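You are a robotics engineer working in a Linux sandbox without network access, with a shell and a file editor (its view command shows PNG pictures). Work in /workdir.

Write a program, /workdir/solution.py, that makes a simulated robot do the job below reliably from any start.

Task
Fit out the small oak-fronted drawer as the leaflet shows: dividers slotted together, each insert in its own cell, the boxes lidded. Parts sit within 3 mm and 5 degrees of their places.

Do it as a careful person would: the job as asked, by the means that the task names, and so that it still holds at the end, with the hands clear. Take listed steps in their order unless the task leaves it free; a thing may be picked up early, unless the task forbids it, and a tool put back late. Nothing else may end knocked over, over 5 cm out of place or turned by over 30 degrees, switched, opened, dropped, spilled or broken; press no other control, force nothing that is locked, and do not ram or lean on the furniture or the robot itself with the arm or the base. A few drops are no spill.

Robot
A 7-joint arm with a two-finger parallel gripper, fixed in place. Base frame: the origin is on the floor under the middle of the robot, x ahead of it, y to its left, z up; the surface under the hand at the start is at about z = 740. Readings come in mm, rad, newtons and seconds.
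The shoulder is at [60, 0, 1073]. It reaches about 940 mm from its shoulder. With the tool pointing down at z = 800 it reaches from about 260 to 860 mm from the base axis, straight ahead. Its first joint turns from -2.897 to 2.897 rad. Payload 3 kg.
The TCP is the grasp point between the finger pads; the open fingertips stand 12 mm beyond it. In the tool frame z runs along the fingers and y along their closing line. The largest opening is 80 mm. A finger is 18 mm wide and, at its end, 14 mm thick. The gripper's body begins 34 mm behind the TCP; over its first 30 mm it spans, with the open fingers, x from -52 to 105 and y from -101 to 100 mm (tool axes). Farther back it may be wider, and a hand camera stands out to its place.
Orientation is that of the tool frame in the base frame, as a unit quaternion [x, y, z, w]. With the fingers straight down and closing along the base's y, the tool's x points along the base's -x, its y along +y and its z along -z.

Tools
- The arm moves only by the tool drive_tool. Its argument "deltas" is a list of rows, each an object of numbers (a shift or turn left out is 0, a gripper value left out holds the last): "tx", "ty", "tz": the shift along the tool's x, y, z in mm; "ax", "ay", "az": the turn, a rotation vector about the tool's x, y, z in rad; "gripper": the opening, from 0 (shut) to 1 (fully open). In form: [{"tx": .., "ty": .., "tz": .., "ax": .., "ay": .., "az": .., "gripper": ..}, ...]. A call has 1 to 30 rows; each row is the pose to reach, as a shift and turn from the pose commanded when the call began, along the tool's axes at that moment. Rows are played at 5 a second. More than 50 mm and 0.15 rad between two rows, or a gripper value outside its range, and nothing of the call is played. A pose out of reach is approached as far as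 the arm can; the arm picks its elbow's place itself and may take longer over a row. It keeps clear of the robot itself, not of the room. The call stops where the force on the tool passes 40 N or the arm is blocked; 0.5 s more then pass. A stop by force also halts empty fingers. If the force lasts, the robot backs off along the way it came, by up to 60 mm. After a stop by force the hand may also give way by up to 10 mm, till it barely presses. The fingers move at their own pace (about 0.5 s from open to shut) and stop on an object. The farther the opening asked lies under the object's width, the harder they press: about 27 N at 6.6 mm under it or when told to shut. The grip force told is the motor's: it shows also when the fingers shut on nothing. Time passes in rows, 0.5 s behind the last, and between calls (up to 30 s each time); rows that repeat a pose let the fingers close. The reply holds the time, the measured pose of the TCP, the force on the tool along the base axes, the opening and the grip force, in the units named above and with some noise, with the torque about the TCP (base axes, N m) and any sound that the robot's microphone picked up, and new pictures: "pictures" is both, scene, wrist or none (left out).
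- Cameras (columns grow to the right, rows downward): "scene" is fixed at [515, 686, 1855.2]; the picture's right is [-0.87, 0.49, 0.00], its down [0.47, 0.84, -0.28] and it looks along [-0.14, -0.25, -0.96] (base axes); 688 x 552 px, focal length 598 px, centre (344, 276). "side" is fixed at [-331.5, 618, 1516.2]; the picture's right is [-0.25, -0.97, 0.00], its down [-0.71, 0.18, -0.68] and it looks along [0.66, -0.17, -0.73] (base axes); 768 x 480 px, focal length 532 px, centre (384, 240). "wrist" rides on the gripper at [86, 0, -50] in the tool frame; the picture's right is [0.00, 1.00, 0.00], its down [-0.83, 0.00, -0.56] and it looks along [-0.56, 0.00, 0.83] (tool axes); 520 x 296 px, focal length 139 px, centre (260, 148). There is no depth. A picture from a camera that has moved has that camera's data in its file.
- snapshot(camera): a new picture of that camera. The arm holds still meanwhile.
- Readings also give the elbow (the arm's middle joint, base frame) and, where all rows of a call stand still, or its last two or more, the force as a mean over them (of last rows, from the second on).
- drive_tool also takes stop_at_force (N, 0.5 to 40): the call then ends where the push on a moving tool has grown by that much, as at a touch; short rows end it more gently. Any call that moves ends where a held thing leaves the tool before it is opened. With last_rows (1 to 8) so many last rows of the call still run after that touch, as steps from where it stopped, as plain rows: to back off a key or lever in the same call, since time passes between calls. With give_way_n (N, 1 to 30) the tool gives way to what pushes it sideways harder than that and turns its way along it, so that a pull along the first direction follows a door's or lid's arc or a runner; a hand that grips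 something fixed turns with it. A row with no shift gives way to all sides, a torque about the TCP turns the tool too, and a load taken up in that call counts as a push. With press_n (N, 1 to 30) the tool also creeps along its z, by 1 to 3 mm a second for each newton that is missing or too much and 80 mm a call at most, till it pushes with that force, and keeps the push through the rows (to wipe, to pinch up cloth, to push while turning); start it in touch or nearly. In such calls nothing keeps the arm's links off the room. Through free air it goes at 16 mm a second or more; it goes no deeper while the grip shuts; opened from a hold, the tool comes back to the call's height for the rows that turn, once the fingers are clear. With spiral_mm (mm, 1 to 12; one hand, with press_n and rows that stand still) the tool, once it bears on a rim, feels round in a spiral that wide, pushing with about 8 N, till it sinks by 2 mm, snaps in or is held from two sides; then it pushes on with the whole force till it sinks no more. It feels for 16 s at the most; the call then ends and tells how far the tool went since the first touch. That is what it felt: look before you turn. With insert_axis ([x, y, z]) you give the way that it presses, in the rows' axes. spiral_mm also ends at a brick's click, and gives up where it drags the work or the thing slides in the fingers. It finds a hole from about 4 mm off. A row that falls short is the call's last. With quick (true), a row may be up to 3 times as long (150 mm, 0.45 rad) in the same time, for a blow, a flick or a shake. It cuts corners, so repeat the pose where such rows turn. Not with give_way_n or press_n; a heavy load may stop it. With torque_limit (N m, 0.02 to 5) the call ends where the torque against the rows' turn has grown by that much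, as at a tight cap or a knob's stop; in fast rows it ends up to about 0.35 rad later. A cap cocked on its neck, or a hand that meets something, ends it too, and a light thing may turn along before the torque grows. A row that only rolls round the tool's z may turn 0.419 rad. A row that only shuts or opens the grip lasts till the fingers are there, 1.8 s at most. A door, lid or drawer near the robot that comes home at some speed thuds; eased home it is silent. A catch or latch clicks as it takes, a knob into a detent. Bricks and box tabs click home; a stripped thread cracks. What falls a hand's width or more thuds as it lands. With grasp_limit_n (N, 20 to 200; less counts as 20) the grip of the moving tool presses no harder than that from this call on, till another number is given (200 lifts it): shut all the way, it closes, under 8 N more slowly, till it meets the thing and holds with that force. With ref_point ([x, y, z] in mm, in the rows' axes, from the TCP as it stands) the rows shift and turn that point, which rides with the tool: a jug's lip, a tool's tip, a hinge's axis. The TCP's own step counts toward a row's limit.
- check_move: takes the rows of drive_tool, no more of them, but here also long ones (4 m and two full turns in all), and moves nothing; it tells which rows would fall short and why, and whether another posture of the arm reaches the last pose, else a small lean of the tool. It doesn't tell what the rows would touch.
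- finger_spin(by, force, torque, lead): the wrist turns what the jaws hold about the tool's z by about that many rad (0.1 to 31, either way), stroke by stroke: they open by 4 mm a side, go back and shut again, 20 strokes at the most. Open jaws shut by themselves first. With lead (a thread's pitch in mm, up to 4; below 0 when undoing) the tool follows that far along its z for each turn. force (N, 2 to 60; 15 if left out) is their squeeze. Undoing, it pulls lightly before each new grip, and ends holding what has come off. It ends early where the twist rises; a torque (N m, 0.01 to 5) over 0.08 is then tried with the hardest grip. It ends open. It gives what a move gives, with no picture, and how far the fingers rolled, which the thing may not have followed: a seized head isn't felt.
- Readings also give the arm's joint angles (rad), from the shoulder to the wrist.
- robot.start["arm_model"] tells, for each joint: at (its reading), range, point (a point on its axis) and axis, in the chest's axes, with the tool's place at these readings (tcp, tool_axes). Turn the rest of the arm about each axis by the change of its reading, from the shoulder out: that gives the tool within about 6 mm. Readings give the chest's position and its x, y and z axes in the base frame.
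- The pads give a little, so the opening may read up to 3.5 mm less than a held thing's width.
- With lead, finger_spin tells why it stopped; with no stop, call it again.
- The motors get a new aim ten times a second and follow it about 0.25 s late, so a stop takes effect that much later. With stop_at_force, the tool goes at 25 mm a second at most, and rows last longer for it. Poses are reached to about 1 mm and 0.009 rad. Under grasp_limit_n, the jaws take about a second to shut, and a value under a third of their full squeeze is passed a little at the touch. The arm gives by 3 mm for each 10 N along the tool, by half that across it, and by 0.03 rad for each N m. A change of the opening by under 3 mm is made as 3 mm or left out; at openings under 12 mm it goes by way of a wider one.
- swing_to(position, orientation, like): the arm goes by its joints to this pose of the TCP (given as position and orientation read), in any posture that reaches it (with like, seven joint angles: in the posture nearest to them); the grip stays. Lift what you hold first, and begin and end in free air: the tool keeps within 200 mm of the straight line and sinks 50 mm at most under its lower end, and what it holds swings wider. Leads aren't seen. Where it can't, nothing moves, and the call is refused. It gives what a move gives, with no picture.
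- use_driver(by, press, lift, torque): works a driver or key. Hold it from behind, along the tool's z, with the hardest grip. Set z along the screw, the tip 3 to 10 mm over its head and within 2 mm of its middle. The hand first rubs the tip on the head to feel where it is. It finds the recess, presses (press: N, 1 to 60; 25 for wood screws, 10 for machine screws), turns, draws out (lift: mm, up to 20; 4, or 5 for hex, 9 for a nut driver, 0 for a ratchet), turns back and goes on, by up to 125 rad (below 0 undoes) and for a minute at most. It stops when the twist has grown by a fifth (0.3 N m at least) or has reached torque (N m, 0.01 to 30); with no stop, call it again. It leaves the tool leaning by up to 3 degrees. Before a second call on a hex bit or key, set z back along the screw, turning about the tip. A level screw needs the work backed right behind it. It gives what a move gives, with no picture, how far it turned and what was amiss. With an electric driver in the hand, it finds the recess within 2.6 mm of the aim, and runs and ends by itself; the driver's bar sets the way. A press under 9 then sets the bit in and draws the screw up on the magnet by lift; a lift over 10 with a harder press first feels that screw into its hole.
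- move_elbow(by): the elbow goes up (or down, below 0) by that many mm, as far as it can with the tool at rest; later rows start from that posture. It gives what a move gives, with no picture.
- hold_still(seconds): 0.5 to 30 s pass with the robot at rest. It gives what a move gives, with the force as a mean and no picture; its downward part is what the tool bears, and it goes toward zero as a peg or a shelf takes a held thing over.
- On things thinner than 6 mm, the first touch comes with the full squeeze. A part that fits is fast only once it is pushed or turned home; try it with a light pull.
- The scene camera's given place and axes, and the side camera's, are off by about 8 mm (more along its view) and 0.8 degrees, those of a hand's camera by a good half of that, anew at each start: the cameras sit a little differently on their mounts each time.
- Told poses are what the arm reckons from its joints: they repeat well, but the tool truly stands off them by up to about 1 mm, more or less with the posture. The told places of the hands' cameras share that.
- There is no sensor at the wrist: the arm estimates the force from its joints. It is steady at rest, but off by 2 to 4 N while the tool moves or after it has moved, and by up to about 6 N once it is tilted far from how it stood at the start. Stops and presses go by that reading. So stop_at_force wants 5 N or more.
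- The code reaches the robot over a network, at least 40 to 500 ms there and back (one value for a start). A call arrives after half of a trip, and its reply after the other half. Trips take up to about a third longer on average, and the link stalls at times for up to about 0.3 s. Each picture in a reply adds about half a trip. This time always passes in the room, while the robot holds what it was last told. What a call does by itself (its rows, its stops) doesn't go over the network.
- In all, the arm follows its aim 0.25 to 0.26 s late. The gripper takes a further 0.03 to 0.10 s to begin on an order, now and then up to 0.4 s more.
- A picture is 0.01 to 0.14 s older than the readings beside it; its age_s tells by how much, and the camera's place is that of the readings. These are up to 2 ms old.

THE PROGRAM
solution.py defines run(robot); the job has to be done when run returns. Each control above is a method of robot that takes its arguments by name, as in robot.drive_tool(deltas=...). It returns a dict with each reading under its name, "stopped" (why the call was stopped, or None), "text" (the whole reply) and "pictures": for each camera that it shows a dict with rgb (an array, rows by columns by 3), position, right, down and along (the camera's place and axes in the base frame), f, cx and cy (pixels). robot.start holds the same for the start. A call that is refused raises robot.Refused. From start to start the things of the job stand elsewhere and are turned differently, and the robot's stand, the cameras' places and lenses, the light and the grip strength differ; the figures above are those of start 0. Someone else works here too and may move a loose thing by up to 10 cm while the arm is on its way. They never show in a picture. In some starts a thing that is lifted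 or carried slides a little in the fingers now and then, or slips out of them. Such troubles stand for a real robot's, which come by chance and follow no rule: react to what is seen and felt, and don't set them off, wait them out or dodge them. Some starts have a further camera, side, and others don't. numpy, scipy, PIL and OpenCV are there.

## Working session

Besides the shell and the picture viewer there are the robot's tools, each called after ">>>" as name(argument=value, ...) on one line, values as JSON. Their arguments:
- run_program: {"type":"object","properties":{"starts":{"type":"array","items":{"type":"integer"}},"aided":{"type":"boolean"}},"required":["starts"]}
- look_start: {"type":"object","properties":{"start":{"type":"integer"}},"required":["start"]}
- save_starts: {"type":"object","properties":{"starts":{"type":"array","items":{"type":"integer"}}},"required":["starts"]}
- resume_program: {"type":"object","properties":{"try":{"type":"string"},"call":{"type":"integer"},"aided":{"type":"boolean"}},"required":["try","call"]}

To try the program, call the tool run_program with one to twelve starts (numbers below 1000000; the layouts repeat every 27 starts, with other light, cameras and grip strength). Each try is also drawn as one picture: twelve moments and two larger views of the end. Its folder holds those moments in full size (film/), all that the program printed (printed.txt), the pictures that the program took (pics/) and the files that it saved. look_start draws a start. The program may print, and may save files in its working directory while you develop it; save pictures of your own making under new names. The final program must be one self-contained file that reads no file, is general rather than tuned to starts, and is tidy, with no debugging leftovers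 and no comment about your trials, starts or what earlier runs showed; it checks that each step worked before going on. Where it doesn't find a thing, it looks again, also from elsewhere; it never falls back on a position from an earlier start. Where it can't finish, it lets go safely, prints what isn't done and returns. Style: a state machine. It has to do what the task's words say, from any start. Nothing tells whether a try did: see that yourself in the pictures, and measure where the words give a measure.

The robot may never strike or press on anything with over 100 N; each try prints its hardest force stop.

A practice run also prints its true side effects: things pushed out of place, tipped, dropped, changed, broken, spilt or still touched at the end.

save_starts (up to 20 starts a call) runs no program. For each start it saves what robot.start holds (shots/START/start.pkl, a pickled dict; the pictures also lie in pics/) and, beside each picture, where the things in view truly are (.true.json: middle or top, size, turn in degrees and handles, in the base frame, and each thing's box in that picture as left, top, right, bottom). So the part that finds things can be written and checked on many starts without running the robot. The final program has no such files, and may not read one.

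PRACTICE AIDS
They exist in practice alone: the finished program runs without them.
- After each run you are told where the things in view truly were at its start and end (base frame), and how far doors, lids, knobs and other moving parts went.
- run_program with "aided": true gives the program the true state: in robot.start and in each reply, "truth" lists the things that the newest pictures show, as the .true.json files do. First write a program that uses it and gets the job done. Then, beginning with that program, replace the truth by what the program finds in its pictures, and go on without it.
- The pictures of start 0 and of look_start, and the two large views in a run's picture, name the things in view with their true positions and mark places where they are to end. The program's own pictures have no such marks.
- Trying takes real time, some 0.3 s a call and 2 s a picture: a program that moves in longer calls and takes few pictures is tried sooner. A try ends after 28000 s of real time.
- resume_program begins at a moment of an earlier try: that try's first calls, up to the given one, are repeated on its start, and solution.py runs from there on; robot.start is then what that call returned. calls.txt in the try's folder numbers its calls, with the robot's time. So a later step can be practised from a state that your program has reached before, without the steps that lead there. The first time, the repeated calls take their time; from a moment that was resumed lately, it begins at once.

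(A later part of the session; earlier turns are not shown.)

```bash
cd /workdir && cat src/40_find.py src/50_arm.py
```

```text
# ------------------------------------------------------------------ finding

# Ranges of lightness, log(red / green) and log(blue / green), each against the table's.
COLOURS = {
    "walnut": ((-1.4, -0.25), (0.01, 0.22), (-0.2, 0.16)),
    "hollow": ((-4.0, -0.9), (0.0, 0.6), (-0.5, 0.16)),
    "cherry": ((-4.0, 0.1), (0.28, 2.0), (-2.0, 0.2)),
    "black": ((-2.0, -0.4), (-0.25, -0.04), (0.11, 0.35)),
    "steel": ((-4.0, 1.0), (-0.25, -0.03), (0.11, 0.35)),
    "paper": ((-0.3, 1.0), (-0.25, -0.02), (0.06, 0.35)),
    "brass": ((-1.5, 1.0), (-0.2, 0.4), (-2.0, -0.2)),
    "pine": ((-0.15, 1.0), (-0.18, 0.1), (-0.25, 0.08)),
}


def tones(view, points):
    logs = view.sample(view.project(points)[0][:, None], view.logs)[:, 0]
    return np.c_[logs.mean(1), logs[:, 0] - logs[:, 1], logs[:, 2] - logs[:, 1]]


def table_colour(view, scene):
    """The table's colour in a view, taken from around the drawer (the first body of the scene)."""
    if view.table_colour is None:
        grid = np.stack(np.meshgrid(np.arange(-480, 560, 15), np.arange(-170, 400, 15), [0]), -1).reshape(-1, 3)
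        points = place(scene[0].pose, grid)
        points = points[view.sees(points, scene)]
        nearest = np.argsort(np.linalg.norm(points - view.pose[:3, 3], axis=1))[:900]
        found = tones(view, points[nearest]) if len(points) else np.zeros((1, 3))
        view.table_colour = np.median(found[found[:, 0] >= np.percentile(found[:, 0], 30)], 0)
    return view.table_colour


def colour_match(body, views, scene):
    """How well the pictures show the body's colours where it is believed to be, from 0 to 1."""
    others = [body] + [other for other in scene if other is not body]
    shares = []
    for colour, spots in body.shape.spots.items():
        low, high = np.transpose(COLOURS[colour])
        points, matches = place(body.pose, spots), []
        for view in views:
            seen = points[view.sees(points, others)]
            if len(seen):
                found = tones(view, seen) - table_colour(view, scene)
                excess = (found - np.clip(found, low, high)) / (0.12, 0.03, 0.04)
                matches.extend(np.exp(-0.5 * (excess ** 2).sum(1)))
        shares.append((np.sum(matches) + 0.25) / (len(matches) + 0.5))
    return float(np.mean(shares)) if shares else 1.0


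def edge_field(views, scene, grid):
    """The pictures' edges laid onto a level grid, as complex numbers of twice their direction."""
    total, weights = 0, 0
    for view in views:
        plan = view.sample(view.project(grid)[0], view.logs)
        slope = (cv2.Scharr(plan, -1, 1, 0) + 1j * cv2.Scharr(plan, -1, 0, 1)) / 16
        tensor = (slope ** 2).mean(2)
        coarse = grid[1::3, 1::3]
        points = coarse.reshape(-1, 3)
        weight = view.sees(points, scene) * (300 / np.linalg.norm(points - view.pose[:3, 3], axis=1)) ** 3
        weight = cv2.resize(weight.reshape(coarse.shape[:2]), grid.shape[1::-1])
        total = total + weight * tensor / (np.abs(tensor) + 0.15 ** 2)
        weights = weights + weight
    return total / (weights + 0.05 * weights.max() + 1e-9)


def candidates(shape, views, scene, centre, radius, foot, cell, count):
    """The poses at which the shape's outline fits the pictures best, within radius of a centre."""
    outline = shape.edges[(np.abs(shape.edges[:, 2] - shape.level) < 0.1) & (np.abs(shape.edges[:, 5]) < 0.1)]
    size = np.linalg.norm(outline[:, :2], axis=1).max()
    ticks = np.arange(-radius - size, radius + size, cell)
    grid = np.stack(np.meshgrid(centre[0] + ticks, centre[1] + ticks, [foot + shape.level]), -1)[:, :, 0]
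    field = edge_field(views, scene, grid)
    planes = [cv2.GaussianBlur(part.astype(np.float32), (0, 0), 0.6) for part in (field.real, field.imag)]
    half = int(size / cell) + 2
    yaws = np.arange(0, shape.period, np.degrees(1.2 * cell / size)) if shape.period else np.zeros(1)
    best, best_yaw = np.full(field.shape, -1.0, np.float32), np.zeros(field.shape)
    for yaw in yaws[yaws < 180]:
        turned = turn("z", yaw)
        column, row = (place(turned, outline[:, :3])[:, :2] / cell + half + 0.5).astype(int).T
        along = place(turned, outline[:, 3:6]) @ (1, 1j, 0)
        kernel = np.zeros((2 * half + 1,) * 2, complex)
        np.add.at(kernel, (row, column), -along ** 2 * outline[:, 9] / outline[:, 9].sum())
        score = sum(cv2.filter2D(plane, -1, part.astype(np.float32), borderType=cv2.BORDER_CONSTANT)
                    for plane, part in zip(planes, (kernel.real, kernel.imag)))
        best_yaw[score > best] = yaw
        best = np.maximum(best, score)
    peaks = np.argwhere((best >= cv2.dilate(best, np.ones((3, 3)))) & (best > 0.05))
    peaks = peaks[np.argsort(-best[tuple(peaks.T)])[:count]]
    return [flat(*grid[row, column, :2], foot, best_yaw[row, column] + flip)
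            for row, column in peaks for flip in ((0, 180) if shape.period > 180 else (0,))]


def likeness(body, views, scene, reach=1.5):
    """How well the pictures bear out the body, by its edges and its colours."""
    seen = [Edges(view, body, scene).measure(reach) for view in views]
    return support(seen) * colour_match(body, views, scene)


def refine(body, views, scene, sigma=ON_TABLE, reaches=(4, 2.5, 1.5), loose=True):
    """Fits a body's pose, letting each camera be off a little. Returns its likeness."""
    told = [view.pose for view in views]
    slack = [Freedom([view], view.slack) for view in views if loose]
    seen = fit(views, [body], [Freedom([body], sigma)] + slack, scene, reaches)
    score = support(seen) * colour_match(body, views, scene)
    for view, pose in zip(views, told):
        view.pose = pose
    return score


def overlaps(a, b):
    """Whether two bodies would take up the same room, or one would pass for a wall of the drawer."""
    least = 4 if DRAWER in (a.shape, b.shape) else -2
    for one, other in ((a, b), (b, a)):
        points = np.vstack([one.shape.hull[::3], one.shape.boxes.reshape(-1, 3, 2).mean(2)])
        if box_distance(place(inverse(other.pose) @ one.pose, points), other.shape.boxes).min() < least:
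            return True
    return False


def find(shape, views, scene, centre, radius, wanted=1, foot=TABLE, cell=3.0, count=60, enough=0.45):
    """Up to `wanted` bodies of a shape that stand near a centre, clear of the scene, the best first."""
    twins = [other for other in scene if other.shape.level == shape.level]
    sideways = (0, -3.5, 3.5) if "divider" in shape.kind else (0,)  # a thin outline may match by one side alone
    ranked = []
    for pose in candidates(shape, views, scene, centre, radius, foot, cell, count):
        guesses = [Body(shape, pose @ shift(y=y)) for y in sideways]
        if not any(overlaps(guesses[0], other) for other in twins):
            for body in guesses:
                body.score = likeness(body, views, scene, reach=3)
            ranked.append(max(guesses, key=lambda body: body.score))
    ranked.sort(key=lambda body: -body.score)
    for body in ranked[:4 + 4 * wanted]:
        body.score = refine(body, views, scene)
    found = []
    for body in sorted(ranked[:4 + 4 * wanted], key=lambda body: -body.score):
        if body.score > enough and not any(overlaps(body, other) for other in [*scene, *found]):
            found.append(body)
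    return found[:wanted]


# Ways in which a part can move between two fingers: along them, downward, and round their closing line.
SLIDES = np.array(list(itertools.product(np.arange(-5, 5.1, 0.25), [0], np.arange(-9, 2.1, 0.5),
                                         [0], np.arange(-0.1, 0.101, 0.005), [0])))


def pose_in_hand(shape, held, views, twirl):
    """A part's pose in the tool frame by views: near `held`, unless it has clearly slid or turned."""
    views, body, tcp = [view.from_hand() for view in views], Body(shape, held), inverse(held)
    pivot = flat(*tcp[:3, 3], heading(tcp[:3, 1]) - 90)

    def stepped(pose, step):
        return pose @ pivot @ from_step(step) @ inverse(pivot)

    def search(start, pitch=0.0):
        tipped = np.r_[0, 0, 0, 0, pitch, 0]
        body.pose = stepped(start, tipped)
        seen = fit(views, [body], [Freedom([body], (0.2, 0.7, 0.2, 0.005, 0.002, twirl), pivot)])
        votes = sum(edges.votes(body.pose @ pivot, SLIDES) for edges in seen)
        size = np.linalg.norm((SLIDES + tipped) * (1, 0, 1, 0, 100, 0), axis=1)
        worth = votes / (sum(len(edges.points) for edges in seen) + 1) - 0.02 * np.minimum(size, 1) ** 2 - size / 1000
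        return worth.max(), stepped(body.pose, SLIDES[worth.argmax()])

    pitches = (-0.3, -0.15, 0, 0.15, 0.3) if "divider" in shape.kind else (0,)
    worth, body.pose = search(max((search(held, pitch) for pitch in pitches), key=lambda pair: pair[0])[1])
    seen = fit(views, [body], [Freedom([body], (0.3, 0.5, 0.3, 0.004, 0.002, twirl), pivot)], reaches=(2, 1.5))
    dbg("in hand", len(views), worth, to_step(inverse(held @ pivot) @ body.pose @ pivot) * MRAD)  #DEV
    for view in views: show("hand", view, seen)  #DEV
    return body.pose


# ---------------------------------------------------------------------- arm

SHOULDER = np.array([60.0, 0.0, 1073.0])
STEP_KEYS = ("tx", "ty", "tz", "ax", "ay", "az")


def hand_pose(point, yaw, tilt=0.0):
    """Fingers down at a point. The camera looks toward yaw; tilt leans the fingers that way."""
    return flat(*point, yaw) @ turn("y", 180 - tilt)


def hand_yaw(pose):
    """The hand's yaw, unwrapped to where the last joint has it."""
    low = heading(pose[:3, 3] - SHOULDER) - 135
    return (heading(pose[:3, 1]) - 90 - low) % 360 + low


def wrist_turn(pose):
    """How far the last joint is turned from where the camera looks away from the shoulder, in degrees."""
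    return (heading(place(inverse(pose), SHOULDER)) + 135) % 360 - 135


def reach_margin(pose):
    """How many mm or degrees the arm has to spare at a pose, with its elbow up. Below 0 it falls short."""
    x, y, z = place(inverse(pose), SHOULDER)
    stretch = np.hypot(np.hypot(x, y) - 88, z + 207)
    radius = np.hypot(*(place(pose, (0, 0, -207)) - SHOULDER)[:2])
    return min(715 - stretch, radius - 255, wrist_turn(pose) + 105, 200 - wrist_turn(pose))


def between(a, b, step=40.0):
    """Poses from a (left out) to b, turning the way that the last joint allows."""
    yaws = hand_yaw(a), hand_yaw(b)
    tips = [to_step(turn("z", -yaw) @ pose @ turn("y", 180))[3:] for yaw, pose in zip(yaws, (a, b))]
    angle = np.hypot(np.radians(yaws[1] - yaws[0]), np.linalg.norm(tips[1] - tips[0]))
    count = int(np.ceil(max(gap_to(a, b) / step, angle / 0.125, 1)))
    return [flat(*(a[:3, 3] * (1 - k) + b[:3, 3] * k), yaws[0] * (1 - k) + yaws[1] * k)
            @ from_step(np.r_[0, 0, 0, tips[0] * (1 - k) + tips[1] * k]) @ turn("y", 180)
            for k in np.arange(1, count + 1) / count]


class Arm:
    """The robot's tools in terms of poses in the base frame."""

    def __init__(self, robot):
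        self.robot = robot
        self.mount = None  # from the wrist camera's told pose to its true one, once that is known
        self.camera_samples = []
        self.read(robot.start)

    def read(self, reply):
        self.reply = reply
        self.pose = frame(reply["position"], Rotation.from_quat(reply["orientation"]).as_matrix())
        self.gap = reply["finger_gap"]
        self.force = np.array(reply["contact_force"], float)
        self.stopped = reply["stopped"]

    def play(self, poses, opening=None, **options):
        """Plays poses as rows, reckoned from where the hand is. False if the call was stopped."""
        for first in range(0, len(poses), 30):
            rows = [dict(zip(STEP_KEYS, map(float, to_step(inverse(self.pose) @ pose))))
                    for pose in poses[first:first + 30]]
            if opening is not None:
                for row in rows:
                    row["gripper"] = float(np.clip(opening / 80, 0, 1))
            self.read(self.robot.drive_tool(deltas=rows, **options))
            if self.stopped:
                return False
        return True

    def move(self, *targets, step=40.0, **options):
        """Goes through the targets in straight lines. False if the last was not reached."""
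        poses = [self.pose]
        for target in targets:
            poses += between(poses[-1], target, step)
        return self.play(poses[1:] + poses[-1:], **options) and gap_to(self.pose, targets[-1]) < 5

    def raise_elbow(self):
        """Brings the elbow back over the line from the shoulder to the wrist, where it has drifted off."""
        hub = place(self.pose, (0, 0, -207)) - SHOULDER
        aside = place(turn("z", -heading(hub)), np.subtract(self.reply["elbow"], SHOULDER))[1]
        if abs(aside) > 90:
            self.read(self.robot.move_elbow(by=80))
            dbg("elbow", aside, place(turn("z", -heading(hub)), np.subtract(self.reply["elbow"], SHOULDER))[1], self.reply["joint angles"])  #DEV

    def grip(self, opening):
        self.play([self.pose] * 3, opening=opening)

    def view(self, camera="wrist"):
        """A view of the newest picture, or of a new one."""
        if camera not in self.reply["pictures"]:
            self.reply = dict(self.reply, pictures=self.robot.snapshot(camera=camera)["pictures"])
        picture = self.reply["pictures"][camera]
        if camera != "wrist":
            return View(picture)
        view = View(picture, self.mount)
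        self.camera_samples.append(to_step(inverse(self.pose) @ view.told))
        view.hand_in_camera = inverse(from_step(np.mean(self.camera_samples, 0)) @ inverse(view.told) @ view.pose)
        view.riders = [(np.eye(4), grown(hand_boxes(self.gap)[:7], [2] * 6 + [0]))]
        return view
```

```bash
cd /workdir && cat src/60_plan.py; cat devlog.py devrun.py; ls runs | tail -30; cat solution.py
```

```text
# ----------------------------------------------------------------- planning

CARRY_HEIGHT = TABLE + 112  # of the lowest point: above the oak front and the cups


class Slot:
    """Where a part belongs, in the drawer's frame."""

    def __init__(self, kind, x, y, yaw=0, foot=FLOOR):
        self.kind, self.pose, self.part, self.tries = kind, flat(x, y, foot, yaw), None, 0

    def __str__(self):
        return f"{self.kind} at ({self.pose[0, 3]:.0f}, {self.pose[1, 3]:.0f})"


def leaflet_steps():
    """The leaflet's steps, in their order."""
    def cell(column, row):
        return (column - 1.5) * PITCH, (row - 1) * PITCH

    boxes = [cell(2, 0), cell(3, 1), cell(1, 1)]
    return ([Slot("long divider", 0, y) for y in (-PITCH / 2, PITCH / 2)]
            + [Slot("short divider", x, 0, 90) for x in (PITCH, 0, -PITCH)]
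            + [Slot("box", *xy) for xy in boxes]
            + [Slot("lid", *xy, foot=FLOOR + 50) for xy in boxes]
            + [Slot("stand", *cell(0, 0)), Slot("block", *cell(1, 2)), Slot("block", *cell(2, 2))]
            + [Slot("cup", *cell(0, 2)), Slot("cup", *cell(3, 2))])


class Grip(NamedTuple):
    height: float  # of the grasp point over the part's foot
    width: float
    yaw_step: float
    offset: float = 0.0  # toward the camera, which then sees a divider's end or notch
    aside: float = 0.0  # along the closing line, to pinch a wall
    roll: float = 0.0  # of the fingers over that wall, for more reach; the part tips up as they shut
    leeway: float = 0.0  # how far off its middle the part may be held to reach it
    drop: float = 3.0  # the most that it may be let go above its seat, to slide the rest of the way


GRIPS = {"long divider": [Grip(38, 6, 180, offset=14, drop=21)],
         "short divider": [Grip(37, 6, 180, offset=14, drop=16)],
         "box": [Grip(54, 58, 90, leeway=16)] + [Grip(52, 3.5, 90, aside=27.25 * side, roll=roll * side)
                                                 for side in (-1, 1) for roll in (0, 12, 24)],
         "lid": [Grip(26, 16, 15)], "block": [Grip(60, 14, 15)], "stand": [Grip(60, 15, 15)],
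         "cup": [Grip(75, 58, 15, leeway=4)]}
TILTS = (0, -10, 10, -20, 20, -30, 30, -38, 38, -46)


class Plan(NamedTuple):
    part: Body
    grip: Grip
    take: np.ndarray  # the open hand in the part's frame
    opening: float
    twist: float  # of the part against its goal, by its symmetry
    cost: float
    spot: np.ndarray = None  # a goal on the table, where the part cannot go to its seat at once


def clearance(hand, gap, points, limit=30.0):
    """How far the hand stays from the table and from points of other things, up to a limit."""
    boxes = hand_boxes(gap)
    local = place(inverse(hand), points)
    local = local[(np.abs(local - (30, 0, -139)) < np.add((85, 104, 151), limit)).all(1)]
    room = box_distance(local, boxes).min() if len(local) else limit
    return min(room, limit, place(hand, corners(boxes))[:, 2].min() - TABLE + 4)


def hull_of(bodies):
    return np.vstack([np.zeros((0, 3))] + [place(body.pose, body.shape.hull) for body in bodies])


def approach_room(hand, gap, points):
    """The clearance along a vertical way down to a pose."""
    return min(clearance(shift(z=z) @ hand, gap, points, 14.0) for z in (0, 15, 35, 70, 115))


def least_drop(hand, grip, points):
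    """How far above a pose the hand has to stop to keep clear as it lets go. None if that is too far."""
    return next((drop for drop in np.arange(0, grip.drop + 0.1, 1.5)
                 if approach_room(shift(z=drop) @ hand, grip.width + 8, points) >= 1.5), None)


def strain(hand):
    """A cost that grows toward the limits of the arm, and is infinite beyond them."""
    margin = min(reach_margin(hand), reach_margin(shift(z=100) @ hand))
    return np.inf if margin < 0 else max(20 - margin, 0) / 5 + abs(wrist_turn(hand) - 40) / 100


def grasps(part, barred):
    """Ways to hold a part, as (cost, grip, open hand in the part's frame), the cheapest first."""
    options = []
    for grip in GRIPS[part.kind]:
        for yaw, tilt in itertools.product(np.arange(0, 360, grip.yaw_step), TILTS):
            height = grip.height + 12 * np.cos(np.radians(tilt)) + 9 * np.sin(np.radians(abs(tilt))) - 12
            for nearer in {0, grip.leeway * np.sign(tilt)}:
                point = -grip.offset - nearer, grip.aside, height - abs(nearer) / 4
                take = turn("z", yaw) @ hand_pose(point, 0, tilt) @ turn("x", grip.roll)
                hand = part.pose @ take
                tried = sum(gap_to(hand, other) < 6 and np.allclose(hand[:3, :3], other[:3, :3], atol=0.1)
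                            for other in barred)
                oddness = (abs(tilt) + abs(grip.roll) + abs(nearer) + 2 * abs(grip.aside)) / 8
                options.append((strain(hand) + oddness + 5 * tried, grip, take))
    return sorted((option for option in options if option[0] < np.inf), key=lambda option: option[0])


def plan_move(part, goal, others, barred=()):
    """The best way to take a part and set it at a goal, clear of the others. None if there is none.

    Barred hand poses have failed before, and are taken only for want of better ones.
    """
    around, own = hull_of(others), hull_of([part])
    best = None
    for cost, grip, take in grasps(part, barred):
        if best and cost >= best.cost:
            break
        room, opening = max((min(approach_room(part.pose @ take, grip.width + 2 * side, around),
                                 approach_room(part.pose @ take, grip.width + 2 * side, own) + 6,
                                 side + 3), grip.width + 2 * side) for side in (11, 6, 4))
        if room < 1.5:
            continue
        cost += (14 - room) / 2.5 + 3 * max(4 - room, 0)
        for twist in np.arange(0, 360, part.shape.period or 30):
            hand = goal @ turn("z", twist) @ take @ turn("x", -grip.roll)
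            total, limit = cost + strain(hand), best.cost if best else np.inf
            drop = least_drop(hand, grip, around) if total < limit else None
            if drop is not None and total + drop / 3 < limit:
                best = Plan(part, grip, take, opening, twist, total + drop / 3)
    return best


def free_spots(part, others):
    """Free places in easy reach, the nearest first. They lie between things on the table, and so on it."""
    standing = hull_of([part, *others])
    outline = cv2.convexHull(standing[standing[:, 2] < TABLE + 10, :2].astype(np.float32))
    around, spots = hull_of(others)[:, :2], []
    for step in itertools.product(np.arange(-420, 421, 30.0), repeat=2):
        point = part.pose[:2, 3] + step
        if (np.hypot(*step) > 60 and 400 < np.linalg.norm(point - SHOULDER[:2]) < 780
                and cv2.pointPolygonTest(outline, point.tolist(), False) > 0
                and gap_to(others[0].pose, flat(*point, TABLE, 0)) > 200
                and np.linalg.norm(around - point, axis=1).min() > 56):
            spots.append(flat(*point, TABLE, heading(part.pose[:3, 0])))
    return sorted(spots, key=lambda spot: gap_to(spot, part.pose))


def plan_aside(part, wanted, goal, scene, barred):
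    """A way to set a part down elsewhere, after which the wanted part can go to its goal. None if there is none."""
    others = [body for body in scene if body is not part]
    for spot in free_spots(part, others)[:25]:
        plan = plan_move(part, spot, others, barred)
        moved = Body(part.shape, spot)
        after = (moved, goal, others) if part is wanted else (
            wanted, goal, [body for body in [*others, moved] if body is not wanted])
        if plan and plan_move(*after):
            return plan._replace(spot=spot)
    return None


def plan_step(kind, goal, loose, scene, barred):
    """The next move toward a goal: straight there, or else a part or its neighbour to a better place."""
    parts = [body for body in loose if body.kind == kind]
    plans = [plan_move(part, goal, [body for body in scene if body is not part], barred) for part in parts]
    if any(plans):
        return min(filter(None, plans), key=lambda plan: plan.cost + gap_to(plan.part.pose, goal) / 500)
    pairs = [(body, part) for part in parts for body in loose
             if "divider" not in body.kind and gap_to(body.pose, part.pose) < 200]
    pairs.sort(key=lambda pair: gap_to(pair[0].pose, pair[1].pose))
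    return next(filter(None, (plan_aside(*pair, goal, scene, barred) for pair in pairs)), None)


def look_poses(point, distance, yaws, tilts):
    """Hand poses in reach from which the wrist camera looks at a point."""
    for tilt, yaw in itertools.product(tilts, yaws):
        hand = hand_pose(point, heading(point - SHOULDER) + yaw, tilt) @ shift(-86, 0, 50)
        hand = hand @ shift(0.56 * distance, 0, -0.83 * distance)
        if reach_margin(hand) > 10:
            yield hand

import numpy as np, cv2, os
np.set_printoptions(precision=2,suppress=True,linewidth=200,legacy='1.25')
MRAD=np.array([1,1,1,1e3,1e3,1e3]); N=[0]; ON=[False]
def dbg(*a):
    if ON[0]:
        with open('dbg.txt','a') as f: print(*[round(float(x),2) if isinstance(x,(float,np.floating)) else x for x in a],file=f)
def show(tag,v,seen,k=2):
    if not ON[0]: return
    im=cv2.resize(v.rgb[...,::-1].copy(),None,fx=k,fy=k,interpolation=cv2.INTER_CUBIC)
    for e in seen:
        if e.view is not v or not len(e.points): continue
        for a,m,c in zip(e.pixels(e.points),e.misses(),e.contrast):
            cv2.circle(im,tuple(np.clip((a+.5)*k-.5,-9,9999).round().astype(int).tolist()),1,(255,128,0) if c<.04 else (0,255,0) if abs(m)<.6 else (0,0,255),-1)
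    N[0]+=1; cv2.imwrite(f'ov{N[0]:03d}_{tag}.jpg',im[::-1,::-1]); dbg('  pic',N[0])
import pickle, time, traceback, devlog, core
class Rec:
    def __init__(s,r): s.r=r; s.start=r.start; s.Refused=r.Refused; s.log=[('start',{},dict(r.start))]
    def __getattr__(s,n):
        def f(**k):
            out=getattr(s.r,n)(**k); s.log.append((n,k,dict(out)))
            if out.get('stopped') and 'as much as was asked' not in out['stopped'] or 'out of reach' in out.get('text','') or 'sound' in out.get('text',''): devlog.dbg('!! call',len(s.log)-1,out['stopped'],[l for l in out['text'].split('\n') if 'reach' in l or 'sound' in l],out['position'],out['finger_gap'])
            return out
        return f
def run(robot,cls=None):
    devlog.ON[0]=True; r=Rec(robot); t=time.process_time(); core.REC=r
    core.print=lambda *a: (devlog.dbg('PRINT',*a), None if a[0].startswith('Placed') else print(*[str(x)[:90] for x in a]))
    try: job=(cls or core.Job)(r); job.run()
    except Exception: print(traceback.format_exc()[-900:])
    finally:
        pickle.dump(r.log,open('log.pkl','wb')); print('cpu',round(time.process_time()-t),'calls',len(r.log))
007_start5
007_start8
008_start0
009_start0
010_start0
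011_start0
012_start0
013_start0
014_start1
015_start11
015_start12
015_start14
015_start17
015_start2
015_start4
015_start5
015_start6
015_start7
015_start9
016_start9
017_start27
017_start30
017_start35
017_start37
017_start40
017_start42
017_start43
017_start48
017_start50
017_start53
import sys; sys.path.insert(0,'/workdir')
from devrun import run
```

>>> run_program(starts=[108,111,116,118,121,123,124,127,128,131])

```text
start 108: the program ran to its end; ended at 1753 s after 273 calls; force stops 0; side effects: none; picture: runs/018_start108/film.png
truly, at the start (base frame, mm): long divider middle [108.0, 740.0, 766.0], turned 45.0 degrees; long divider middle [197.0, 651.0, 766.0], turned 45.0 degrees; short divider middle [78.0, 770.0, 766.0], turned 45.0 degrees; short divider middle [138.0, 711.0, 766.0], turned 45.0 degrees; short divider middle [168.0, 681.0, 766.0], turned 45.0 degrees; walnut box middle [787.0, 499.0, 768.0], turned 119.0 degrees; walnut lid middle [380.0, 222.0, 754.0], turned 126.0 degrees; walnut box middle [600.0, 53.0, 768.0], turned 58.0 degrees; walnut lid middle [506.0, 100.0, 754.0], turned 52.0 degrees; walnut box middle [713.0, 213.0, 768.0], turned -29.0 degrees; walnut lid middle [665.0, 118.0, 754.0], turned 46.0 degrees; steel brush cup middle [534.0, 360.0, 783.0], turned 65.0 degrees; cherry lipstick block middle [471.0, 264.0, 774.0], turned -144.0 degrees; steel brush cup middle [702.0, 322.0, 783.0], turned 51.0 degrees; cherry lipstick block middle [613.0, 172.0, 774.0], turned -42.0 degrees; black ring stand middle [583.0, 254.0, 776.0], turned -38.0 degrees
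truly, at the end (base frame, mm): long divider middle [384.0, 525.0, 768.0], turned 135.0 degrees; long divider middle [337.0, 479.0, 768.0], turned 135.0 degrees; short divider middle [407.0, 455.0, 768.0], turned -135.0 degrees; short divider middle [360.0, 502.0, 768.0], turned -135.0 degrees; short divider middle [188.0, 649.0, 755.0], turned 85.0 degrees; walnut box middle [787.0, 499.0, 768.0], turned 119.0 degrees; walnut lid middle [380.0, 222.0, 754.0], turned 126.0 degrees; walnut box middle [600.0, 53.0, 768.0], turned 58.0 degrees; walnut lid middle [506.0, 100.0, 754.0], turned 52.0 degrees; walnut box middle [713.0, 213.0, 768.0], turned -29.0 degrees; walnut lid middle [665.0, 118.0, 754.0], turned 46.0 degrees; steel brush cup middle [534.0, 360.0, 783.0], turned 65.0 degrees; cherry lipstick block middle [471.0, 264.0, 774.0], turned -144.0 degrees; steel brush cup middle [702.0, 322.0, 783.0], turned 51.0 degrees; cherry lipstick block middle [613.0, 172.0, 774.0], turned -42.0 degrees; black ring stand middle [583.0, 254.0, 776.0], turned -38.0 degrees
Cannot go on: the short divider at (-66, 0) was not found, reached or got in, in 10 tries
Not done: short divider at (-66, 0); box at (33, -66); box at (99, 0); box at (-33, 0); li
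cpu 833 calls 274

start 111: the program ran to its end; ended at 975 s after 444 calls; force stops 0; side effects: none; picture: runs/018_start111/film.png
truly, at the start (base frame, mm): long divider middle [179.0, 670.0, 766.0], turned 45.0 degrees; long divider middle [268.0, 580.0, 766.0], turned 45.0 degrees; short divider middle [149.0, 699.0, 766.0], turned 45.0 degrees; short divider middle [209.0, 640.0, 766.0], turned 45.0 degrees; short divider middle [238.0, 610.0, 766.0], turned 45.0 degrees; walnut box middle [778.0, 456.0, 768.0], turned 102.0 degrees; walnut lid middle [478.0, 172.0, 754.0], turned -45.0 degrees; walnut box middle [714.0, 214.0, 768.0], turned -30.0 degrees; walnut lid middle [527.0, 110.0, 754.0], turned 144.0 degrees; walnut box middle [855.0, 107.0, 768.0], turned 103.0 degrees; walnut lid middle [596.0, 54.0, 754.0], turned -61.0 degrees; steel brush cup middle [627.0, 310.0, 783.0], turned 99.0 degrees; cherry lipstick block middle [587.0, 194.0, 774.0], turned -24.0 degrees; steel brush cup middle [814.0, 237.0, 783.0], turned -46.0 degrees; cherry lipstick block middle [720.0, -9.0, 774.0], turned -33.0 degrees; black ring stand middle [663.0, 113.0, 776.0], turned 141.0 degrees
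truly, at the end (base frame, mm): long divider middle [454.0, 454.0, 768.0], turned 135.0 degrees; long divider middle [408.0, 407.0, 768.0], turned 135.0 degrees; short divider middle [478.0, 384.0, 768.0], turned 45.0 degrees; short divider middle [385.0, 477.0, 768.0], turned -135.0 degrees; short divider middle [431.0, 430.0, 768.0], turned -135.0 degrees; walnut box middle [409.0, 453.0, 776.0], turned -136.0 degrees; walnut lid middle [407.0, 360.0, 811.0], turned -46.0 degrees; walnut box middle [407.0, 360.0, 776.0], turned 45.0 degrees; walnut lid middle [409.0, 453.0, 811.0], turned -136.0 degrees; walnut box middle [501.0, 359.0, 776.0], turned -135.0 degrees; walnut lid middle [500.0, 358.0, 811.0], turned -45.0 degrees; steel brush cup middle [408.0, 546.0, 791.0], turned 129.0 degrees; cherry lipstick block middle [455.0, 499.0, 782.0], turned 45.0 degrees; steel brush cup middle [548.0, 405.0, 791.0], turned -35.0 degrees; cherry lipstick block middle [501.0, 453.0, 782.0], turned 45.0 degrees; black ring stand middle [315.0, 453.0, 784.0], turned -135.0 degrees
The drawer is fitted out.
cpu 92 calls 445

start 116: the program ran to its end; ended at 1888 s after 849 calls; force stops 0; side effects: none; picture: runs/018_start116/film.png
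truly, at the start (base frame, mm): long divider middle [250.0, 599.0, 766.0], turned 45.0 degrees; long divider middle [339.0, 510.0, 766.0], turned 45.0 degrees; short divider middle [220.0, 629.0, 766.0], turned 45.0 degrees; short divider middle [279.0, 569.0, 766.0], turned 45.0 degrees; short divider middle [309.0, 539.0, 766.0], turned 45.0 degrees; walnut box middle [608.0, 488.0, 768.0], turned 115.0 degrees; walnut lid middle [628.0, 164.0, 754.0], turned -13.0 degrees; walnut box middle [837.0, 117.0, 768.0], turned 52.0 degrees; walnut lid middle [659.0, 53.0, 754.0], turned -41.0 degrees; walnut box middle [701.0, 403.0, 768.0], turned -49.0 degrees; walnut lid middle [758.0, -100.0, 754.0], turned -176.0 degrees; steel brush cup middle [752.0, 285.0, 783.0], turned 35.0 degrees; cherry lipstick block middle [685.0, 233.0, 774.0], turned -50.0 degrees; steel brush cup middle [922.0, 237.0, 783.0], turned 59.0 degrees; cherry lipstick block middle [784.0, 24.0, 774.0], turned -160.0 degrees; black ring stand middle [717.0, 124.0, 776.0], turned -57.0 degrees
truly, at the end (base frame, mm): long divider middle [524.0, 383.0, 768.0], turned 135.0 degrees; long divider middle [478.0, 336.0, 768.0], turned 135.0 degrees; short divider middle [548.0, 313.0, 768.0], turned 45.0 degrees; short divider middle [501.0, 360.0, 768.0], turned 45.0 degrees; short divider middle [454.0, 406.0, 768.0], turned 45.0 degrees; walnut box middle [478.0, 289.0, 776.0], turned 135.0 degrees; walnut lid middle [478.0, 382.0, 811.0], turned -45.0 degrees; walnut box middle [571.0, 290.0, 776.0], turned 134.0 degrees; walnut lid middle [478.0, 289.0, 811.0], turned -45.0 degrees; walnut box middle [478.0, 382.0, 776.0], turned -135.0 degrees; walnut lid middle [571.0, 291.0, 811.0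], turned -136.0 degrees; steel brush cup middle [478.0, 477.0, 791.0], turned 51.0 degrees; cherry lipstick block middle [524.0, 430.0, 782.0], turned -45.0 degrees; steel brush cup middle [618.0, 338.0, 791.0], turned 84.0 degrees; cherry lipstick block middle [571.0, 383.0, 782.0], turned -135.0 degrees; black ring stand middle [383.0, 382.0, 784.0], turned -45.0 degrees
The drawer is fitted out.
cpu 166 calls 850

start 118: the program ran to its end; ended at 3293 s after 1372 calls; force stops 0; side effects: none; picture: runs/018_start118/film.png
truly, at the start (base frame, mm): long divider middle [600.0, 247.0, 766.0], turned 0.0 degrees; long divider middle [600.0, 121.0, 766.0], turned 0.0 degrees; short divider middle [600.0, 289.0, 766.0], turned 0.0 degrees; short divider middle [600.0, 205.0, 766.0], turned 0.0 degrees; short divider middle [600.0, 163.0, 766.0], turned 0.0 degrees; walnut box middle [727.0, -541.0, 768.0], turned -93.0 degrees; walnut lid middle [448.0, -321.0, 754.0], turned -4.0 degrees; walnut box middle [713.0, -408.0, 768.0], turned -87.0 degrees; walnut lid middle [530.0, -396.0, 754.0], turned -176.0 degrees; walnut box middle [580.0, -527.0, 768.0], turned 148.0 degrees; walnut lid middle [443.0, -443.0, 754.0], turned -82.0 degrees; steel brush cup middle [885.0, -359.0, 783.0], turned -20.0 degrees; cherry lipstick block middle [431.0, -234.0, 774.0], turned -20.0 degrees; steel brush cup middle [595.0, -312.0, 783.0], turned 20.0 degrees; cherry lipstick block middle [769.0, -246.0, 774.0], turned 76.0 degrees; black ring stand middle [458.0, -629.0, 776.0], turned -139.0 degrees
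truly, at the end (base frame, mm): long divider middle [615.0, -80.0, 783.0], turned 86.0 degrees; long divider middle [575.0, -101.0, 768.0], turned 89.0 degrees; short divider middle [644.0, -75.0, 768.0], turned 88.0 degrees; short divider middle [607.0, 87.0, 746.0], turned 0.0 degrees; short divider middle [601.0, 163.0, 766.0], turned 0.0 degrees; walnut box middle [727.0, -541.0, 768.0], turned -93.0 degrees; walnut lid middle [448.0, -321.0, 754.0], turned -4.0 degrees; walnut box middle [713.0, -408.0, 768.0], turned -87.0 degrees; walnut lid middle [530.0, -396.0, 754.0], turned -176.0 degrees; walnut box middle [580.0, -527.0, 768.0], turned 148.0 degrees; walnut lid middle [443.0, -443.0, 754.0], turned -82.0 degrees; steel brush cup middle [885.0, -359.0, 783.0], turned -20.0 degrees; cherry lipstick block middle [431.0, -234.0, 774.0], turned -20.0 degrees; steel brush cup middle [595.0, -312.0, 783.0], turned 20.0 degrees; cherry lipstick block middle [769.0, -246.0, 774.0], turned 76.0 degrees; black ring stand middle [458.0, -629.0, 776.0], turned -139.0 degrees
Cannot go on: the short divider at (66, 0) was not found, reached or got in, in 10 tries
Not done: short divider at (66, 0); short divider at (0, 0); short divider at (-66, 0); bo
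cpu 528 calls 1373

start 121: the program ran to its end; ended at 1576 s after 204 calls; force stops 0; side effects: none; picture: runs/018_start121/film.png
truly, at the start (base frame, mm): long divider middle [214.0, 634.0, 766.0], turned 45.0 degrees; long divider middle [303.0, 545.0, 766.0], turned 45.0 degrees; short divider middle [185.0, 664.0, 766.0], turned 45.0 degrees; short divider middle [244.0, 605.0, 766.0], turned 45.0 degrees; short divider middle [274.0, 575.0, 766.0], turned 45.0 degrees; walnut box middle [764.0, 248.0, 768.0], turned 69.0 degrees; walnut lid middle [520.0, 151.0, 754.0], turned -45.0 degrees; walnut box middle [661.0, 287.0, 768.0], turned -38.0 degrees; walnut lid middle [603.0, 81.0, 754.0], turned -60.0 degrees; walnut box middle [797.0, 152.0, 768.0], turned -32.0 degrees; walnut lid middle [708.0, -61.0, 754.0], turned -28.0 degrees; steel brush cup middle [730.0, 337.0, 783.0], turned -43.0 degrees; cherry lipstick block middle [596.0, 193.0, 774.0], turned -52.0 degrees; steel brush cup middle [931.0, 234.0, 783.0], turned 109.0 degrees; cherry lipstick block middle [737.0, 50.0, 774.0], turned 20.0 degrees; black ring stand middle [889.0, 108.0, 776.0], turned 155.0 degrees
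truly, at the end (base frame, mm): long divider middle [490.0, 419.0, 794.0], turned 135.0 degrees; long divider middle [443.0, 372.0, 768.0], turned 135.0 degrees; short divider middle [185.0, 664.0, 766.0], turned 45.0 degrees; short divider middle [244.0, 605.0, 766.0], turned 45.0 degrees; short divider middle [274.0, 575.0, 766.0], turned 45.0 degrees; walnut box middle [764.0, 248.0, 768.0], turned 69.0 degrees; walnut lid middle [520.0, 151.0, 754.0], turned -45.0 degrees; walnut box middle [661.0, 287.0, 768.0], turned -38.0 degrees; walnut lid middle [603.0, 81.0, 754.0], turned -60.0 degrees; walnut box middle [797.0, 152.0, 768.0], turned -32.0 degrees; walnut lid middle [708.0, -61.0, 754.0], turned -28.0 degrees; steel brush cup middle [730.0, 337.0, 783.0], turned -43.0 degrees; cherry lipstick block middle [596.0, 193.0, 774.0], turned -52.0 degrees; steel brush cup middle [931.0, 234.0, 783.0], turned 109.0 degrees; cherry lipstick block middle [737.0, 50.0, 774.0], turned 20.0 degrees; black ring stand middle [889.0, 108.0, 776.0], turned 155.0 degrees
Cannot go on: the long divider at (0, 33) was not found, reached or got in, in 10 tries
Not done: long divider at (0, 33); short divider at (66, 0); short divider at (0, 0); shor
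cpu 960 calls 205

start 123: the program ran to its end; ended at 6372 s after 2634 calls; force stops 0; side effects: none; picture: runs/018_start123/film.png
truly, at the start (base frame, mm): long divider middle [285.0, 634.0, 766.0], turned 45.0 degrees; long divider middle [374.0, 545.0, 766.0], turned 45.0 degrees; short divider middle [255.0, 664.0, 766.0], turned 45.0 degrees; short divider middle [315.0, 605.0, 766.0], turned 45.0 degrees; short divider middle [344.0, 575.0, 766.0], turned 45.0 degrees; walnut box middle [702.0, 271.0, 768.0], turned -45.0 degrees; walnut lid middle [579.0, 110.0, 754.0], turned -75.0 degrees; walnut box middle [738.0, 140.0, 768.0], turned 45.0 degrees; walnut lid middle [848.0, 11.0, 754.0], turned -123.0 degrees; walnut box middle [766.0, -55.0, 768.0], turned -10.0 degrees; walnut lid middle [681.0, 55.0, 754.0], turned 0.0 degrees; steel brush cup middle [886.0, 347.0, 783.0], turned -67.0 degrees; cherry lipstick block middle [652.0, 174.0, 774.0], turned -54.0 degrees; steel brush cup middle [922.0, 211.0, 783.0], turned 175.0 degrees; cherry lipstick block middle [826.0, 158.0, 774.0], turned -48.0 degrees; black ring stand middle [809.0, 291.0, 776.0], turned -147.0 degrees
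truly, at the end (base frame, mm): long divider middle [560.0, 418.0, 768.0], turned 135.0 degrees; long divider middle [513.0, 371.0, 768.0], turned 135.0 degrees; short divider middle [584.0, 348.0, 768.0], turned 45.0 degrees; short divider middle [490.0, 441.0, 768.0], turned -135.0 degrees; short divider middle [537.0, 394.0, 768.0], turned -135.0 degrees; walnut box middle [513.0, 324.0, 776.0], turned -135.0 degrees; walnut lid middle [514.0, 323.0, 811.0], turned -45.0 degrees; walnut box middle [608.0, 324.0, 776.0], turned 135.0 degrees; walnut lid middle [512.0, 417.0, 811.0], turned -135.0 degrees; walnut box middle [512.0, 417.0, 776.0], turned -45.0 degrees; walnut lid middle [607.0, 324.0, 811.0], turned 44.0 degrees; steel brush cup middle [886.0, 347.0, 783.0], turned -67.0 degrees; cherry lipstick block middle [652.0, 174.0, 774.0], turned -54.0 degrees; steel brush cup middle [922.0, 211.0, 783.0], turned 175.0 degrees; cherry lipstick block middle [826.0, 158.0, 774.0], turned -48.0 degrees; black ring stand middle [420.0, 417.0, 784.0], turned -135.0 degrees
Cannot go on: the stand at (-99, -66) was not found, reached or got in, in 10 tries
Not done: stand at (-99, -66); block at (-33, 66); block at (33, 66); cup at (-99, 66); cu
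cpu 736 calls 2635

start 124: the program ran to its end; ended at 3540 s after 1790 calls; force stops 0; side effects: none; picture: runs/018_start124/film.png
truly, at the start (base frame, mm): long divider middle [250.0, 599.0, 766.0], turned 45.0 degrees; long divider middle [339.0, 510.0, 766.0], turned 45.0 degrees; short divider middle [220.0, 629.0, 766.0], turned 45.0 degrees; short divider middle [279.0, 569.0, 766.0], turned 45.0 degrees; short divider middle [309.0, 539.0, 766.0], turned 45.0 degrees; walnut box middle [699.0, 213.0, 768.0], turned -45.0 degrees; walnut lid middle [478.0, 126.0, 754.0], turned -60.0 degrees; walnut box middle [844.0, 369.0, 768.0], turned 141.0 degrees; walnut lid middle [628.0, 37.0, 754.0], turned 68.0 degrees; walnut box middle [797.0, 195.0, 768.0], turned -65.0 degrees; walnut lid middle [716.0, -41.0, 754.0], turned 0.0 degrees; steel brush cup middle [912.0, 219.0, 783.0], turned -173.0 degrees; cherry lipstick block middle [618.0, 169.0, 774.0], turned 86.0 degrees; steel brush cup middle [911.0, 38.0, 783.0], turned 26.0 degrees; cherry lipstick block middle [777.0, 41.0, 774.0], turned 35.0 degrees; black ring stand middle [679.0, 454.0, 776.0], turned -137.0 degrees
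truly, at the end (base frame, mm): long divider middle [515.0, 375.0, 768.0], turned 135.0 degrees; long divider middle [469.0, 328.0, 768.0], turned 135.0 degrees; short divider middle [538.0, 305.0, 768.0], turned -135.0 degrees; short divider middle [276.0, 566.0, 766.0], turned 46.0 degrees; short divider middle [283.0, 514.0, 766.0], turned 45.0 degrees; walnut box middle [699.0, 213.0, 768.0], turned -45.0 degrees; walnut lid middle [478.0, 126.0, 754.0], turned -60.0 degrees; walnut box middle [844.0, 369.0, 768.0], turned 141.0 degrees; walnut lid middle [628.0, 37.0, 754.0], turned 68.0 degrees; walnut box middle [797.0, 195.0, 768.0], turned -65.0 degrees; walnut lid middle [716.0, -41.0, 754.0], turned 0.0 degrees; steel brush cup middle [912.0, 219.0, 783.0], turned -173.0 degrees; cherry lipstick block middle [618.0, 169.0, 774.0], turned 86.0 degrees; steel brush cup middle [911.0, 38.0, 783.0], turned 26.0 degrees; cherry lipstick block middle [777.0, 41.0, 774.0], turned 35.0 degrees; black ring stand middle [679.0, 454.0, 776.0], turned -137.0 degrees
Cannot go on: the short divider at (0, 0) was not found, reached or got in, in 10 tries
Not done: short divider at (0, 0); short divider at (-66, 0); box at (33, -66); box at (99
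cpu 356 calls 1791

start 127: the program ran to its end; ended at 106 s after 23 calls; force stops 0; side effects: none; picture: runs/018_start127/film.png
truly, at the start (base frame, mm): long divider middle [108.0, 740.0, 766.0], turned 45.0 degrees; long divider middle [197.0, 651.0, 766.0], turned 45.0 degrees; short divider middle [78.0, 770.0, 766.0], turned 45.0 degrees; short divider middle [138.0, 711.0, 766.0], turned 45.0 degrees; short divider middle [168.0, 681.0, 766.0], turned 45.0 degrees; walnut box middle [626.0, 454.0, 768.0], turned 117.0 degrees; walnut lid middle [491.0, 178.0, 754.0], turned 46.0 degrees; walnut box middle [332.0, 282.0, 768.0], turned -152.0 degrees; walnut lid middle [643.0, 218.0, 754.0], turned -160.0 degrees; walnut box middle [732.0, 324.0, 768.0], turned -71.0 degrees; walnut lid middle [558.0, 97.0, 754.0], turned -28.0 degrees; steel brush cup middle [733.0, 536.0, 783.0], turned 105.0 degrees; cherry lipstick block middle [417.0, 221.0, 774.0], turned -51.0 degrees; steel brush cup middle [805.0, 259.0, 783.0], turned 131.0 degrees; cherry lipstick block middle [642.0, 47.0, 774.0], turned 55.0 degrees; black ring stand middle [539.0, 246.0, 776.0], turned -50.0 degrees
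truly, at the end (base frame, mm): long divider middle [108.0, 740.0, 766.0], turned 45.0 degrees; long divider middle [197.0, 651.0, 766.0], turned 45.0 degrees; short divider middle [78.0, 770.0, 766.0], turned 45.0 degrees; short divider middle [138.0, 711.0, 766.0], turned 45.0 degrees; short divider middle [168.0, 681.0, 766.0], turned 45.0 degrees; walnut box middle [626.0, 454.0, 768.0], turned 117.0 degrees; walnut lid middle [491.0, 178.0, 754.0], turned 46.0 degrees; walnut box middle [332.0, 282.0, 768.0], turned -152.0 degrees; walnut lid middle [643.0, 218.0, 754.0], turned -160.0 degrees; walnut box middle [732.0, 324.0, 768.0], turned -71.0 degrees; walnut lid middle [558.0, 97.0, 754.0], turned -28.0 degrees; steel brush cup middle [733.0, 536.0, 783.0], turned 105.0 degrees; cherry lipstick block middle [417.0, 221.0, 774.0], turned -51.0 degrees; steel brush cup middle [805.0, 259.0, 783.0], turned 131.0 degrees; cherry lipstick block middle [642.0, 47.0, 774.0], turned 55.0 degrees; black ring stand middle [539.0, 246.0, 776.0], turned -50.0 degrees
Cannot go on: the drawer does not look as expected
Not done: long divider at (0, -33); long divider at (0, 33); short divider at (66, 0); sho
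cpu 20 calls 24

start 128: the program ran to its end; ended at 867 s after 339 calls; force stops 0; side effects: none; picture: runs/018_start128/film.png
truly, at the start (base frame, mm): long divider middle [179.0, 670.0, 766.0], turned 45.0 degrees; long divider middle [268.0, 580.0, 766.0], turned 45.0 degrees; short divider middle [149.0, 699.0, 766.0], turned 45.0 degrees; short divider middle [209.0, 640.0, 766.0], turned 45.0 degrees; short divider middle [238.0, 610.0, 766.0], turned 45.0 degrees; walnut box middle [690.0, 384.0, 768.0], turned -143.0 degrees; walnut lid middle [556.0, 115.0, 754.0], turned 51.0 degrees; walnut box middle [706.0, 286.0, 768.0], turned -40.0 degrees; walnut lid middle [634.0, 47.0, 754.0], turned -91.0 degrees; walnut box middle [713.0, 138.0, 768.0], turned -102.0 degrees; walnut lid middle [717.0, -15.0, 754.0], turned 13.0 degrees; steel brush cup middle [820.0, 207.0, 783.0], turned 86.0 degrees; cherry lipstick block middle [534.0, 238.0, 774.0], turned -152.0 degrees; steel brush cup middle [828.0, 413.0, 783.0], turned 119.0 degrees; cherry lipstick block middle [810.0, 71.0, 774.0], turned -95.0 degrees; black ring stand middle [605.0, 184.0, 776.0], turned -58.0 degrees
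truly, at the end (base frame, mm): long divider middle [455.0, 455.0, 768.0], turned 135.0 degrees; long divider middle [408.0, 408.0, 768.0], turned 135.0 degrees; short divider middle [478.0, 385.0, 768.0], turned 45.0 degrees; short divider middle [384.0, 478.0, 768.0], turned -135.0 degrees; short divider middle [432.0, 432.0, 768.0], turned -135.0 degrees; walnut box middle [408.0, 360.0, 776.0], turned -135.0 degrees; walnut lid middle [502.0, 362.0, 811.0], turned 45.0 degrees; walnut box middle [408.0, 455.0, 776.0], turned -45.0 degrees; walnut lid middle [409.0, 360.0, 811.0], turned -45.0 degrees; walnut box middle [502.0, 361.0, 776.0], turned -45.0 degrees; walnut lid middle [409.0, 455.0, 811.0], turned 45.0 degrees; steel brush cup middle [409.0, 549.0, 791.0], turned 135.0 degrees; cherry lipstick block middle [454.0, 502.0, 782.0], turned -135.0 degrees; steel brush cup middle [548.0, 410.0, 791.0], turned 167.0 degrees; cherry lipstick block middle [502.0, 454.0, 782.0], turned -45.0 degrees; black ring stand middle [315.0, 455.0, 784.0], turned 45.0 degrees
The drawer is fitted out.
cpu 86 calls 340

start 131: the program ran to its end; ended at 3715 s after 1580 calls; force stops 0; side effects: dr lid0 on the floor; picture: runs/018_start131/film.png
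truly, at the start (base frame, mm): long divider middle [108.0, 740.0, 766.0], turned 45.0 degrees; long divider middle [197.0, 651.0, 766.0], turned 45.0 degrees; short divider middle [79.0, 770.0, 766.0], turned 45.0 degrees; short divider middle [138.0, 711.0, 766.0], turned 45.0 degrees; short divider middle [168.0, 681.0, 766.0], turned 45.0 degrees; walnut box middle [589.0, 332.0, 768.0], turned 15.0 degrees; walnut lid middle [257.0, 356.0, 754.0], turned 50.0 degrees; walnut box middle [815.0, 437.0, 768.0], turned 146.0 degrees; walnut lid middle [596.0, 168.0, 754.0], turned -145.0 degrees; walnut box middle [667.0, 252.0, 768.0], turned 133.0 degrees; walnut lid middle [707.0, 130.0, 754.0], turned 92.0 degrees; steel brush cup middle [657.0, 427.0, 783.0], turned -49.0 degrees; cherry lipstick block middle [455.0, 291.0, 774.0], turned -38.0 degrees; steel brush cup middle [518.0, 566.0, 783.0], turned 40.0 degrees; cherry lipstick block middle [648.0, 44.0, 774.0], turned 21.0 degrees; black ring stand middle [403.0, 227.0, 776.0], turned -36.0 degrees
truly, at the end (base frame, mm): long divider middle [266.0, 401.0, 768.0], turned 133.0 degrees; long divider middle [218.0, 356.0, 768.0], turned 133.0 degrees; short divider middle [287.0, 330.0, 768.0], turned -137.0 degrees; short divider middle [197.0, 427.0, 768.0], turned 43.0 degrees; short divider middle [242.0, 378.0, 768.0], turned -137.0 degrees; walnut box middle [216.0, 309.0, 776.0], turned -47.0 degrees; walnut lid middle [113.0, 249.0, 14.0], turned 123.0 degrees; walnut box middle [220.0, 402.0, 776.0], turned -137.0 degrees; walnut lid middle [216.0, 309.0, 811.0], turned -137.0 degrees; walnut box middle [310.0, 305.0, 776.0], turned -137.0 degrees; walnut lid middle [310.0, 305.0, 811.0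], turned 133.0 degrees; steel brush cup middle [657.0, 427.0, 783.0], turned -49.0 degrees; cherry lipstick block middle [455.0, 291.0, 774.0], turned -38.0 degrees; steel brush cup middle [518.0, 566.0, 783.0], turned 40.0 degrees; cherry lipstick block middle [648.0, 44.0, 774.0], turned 21.0 degrees; black ring stand middle [403.0, 227.0, 776.0], turned -36.0 degrees
Cannot go on: the lid at (-33, 0) was not found, reached or got in, in 10 tries
Not done: lid at (-33, 0); stand at (-99, -66); block at (-33, 66); block at (33, 66); cup
cpu 952 calls 1581
```

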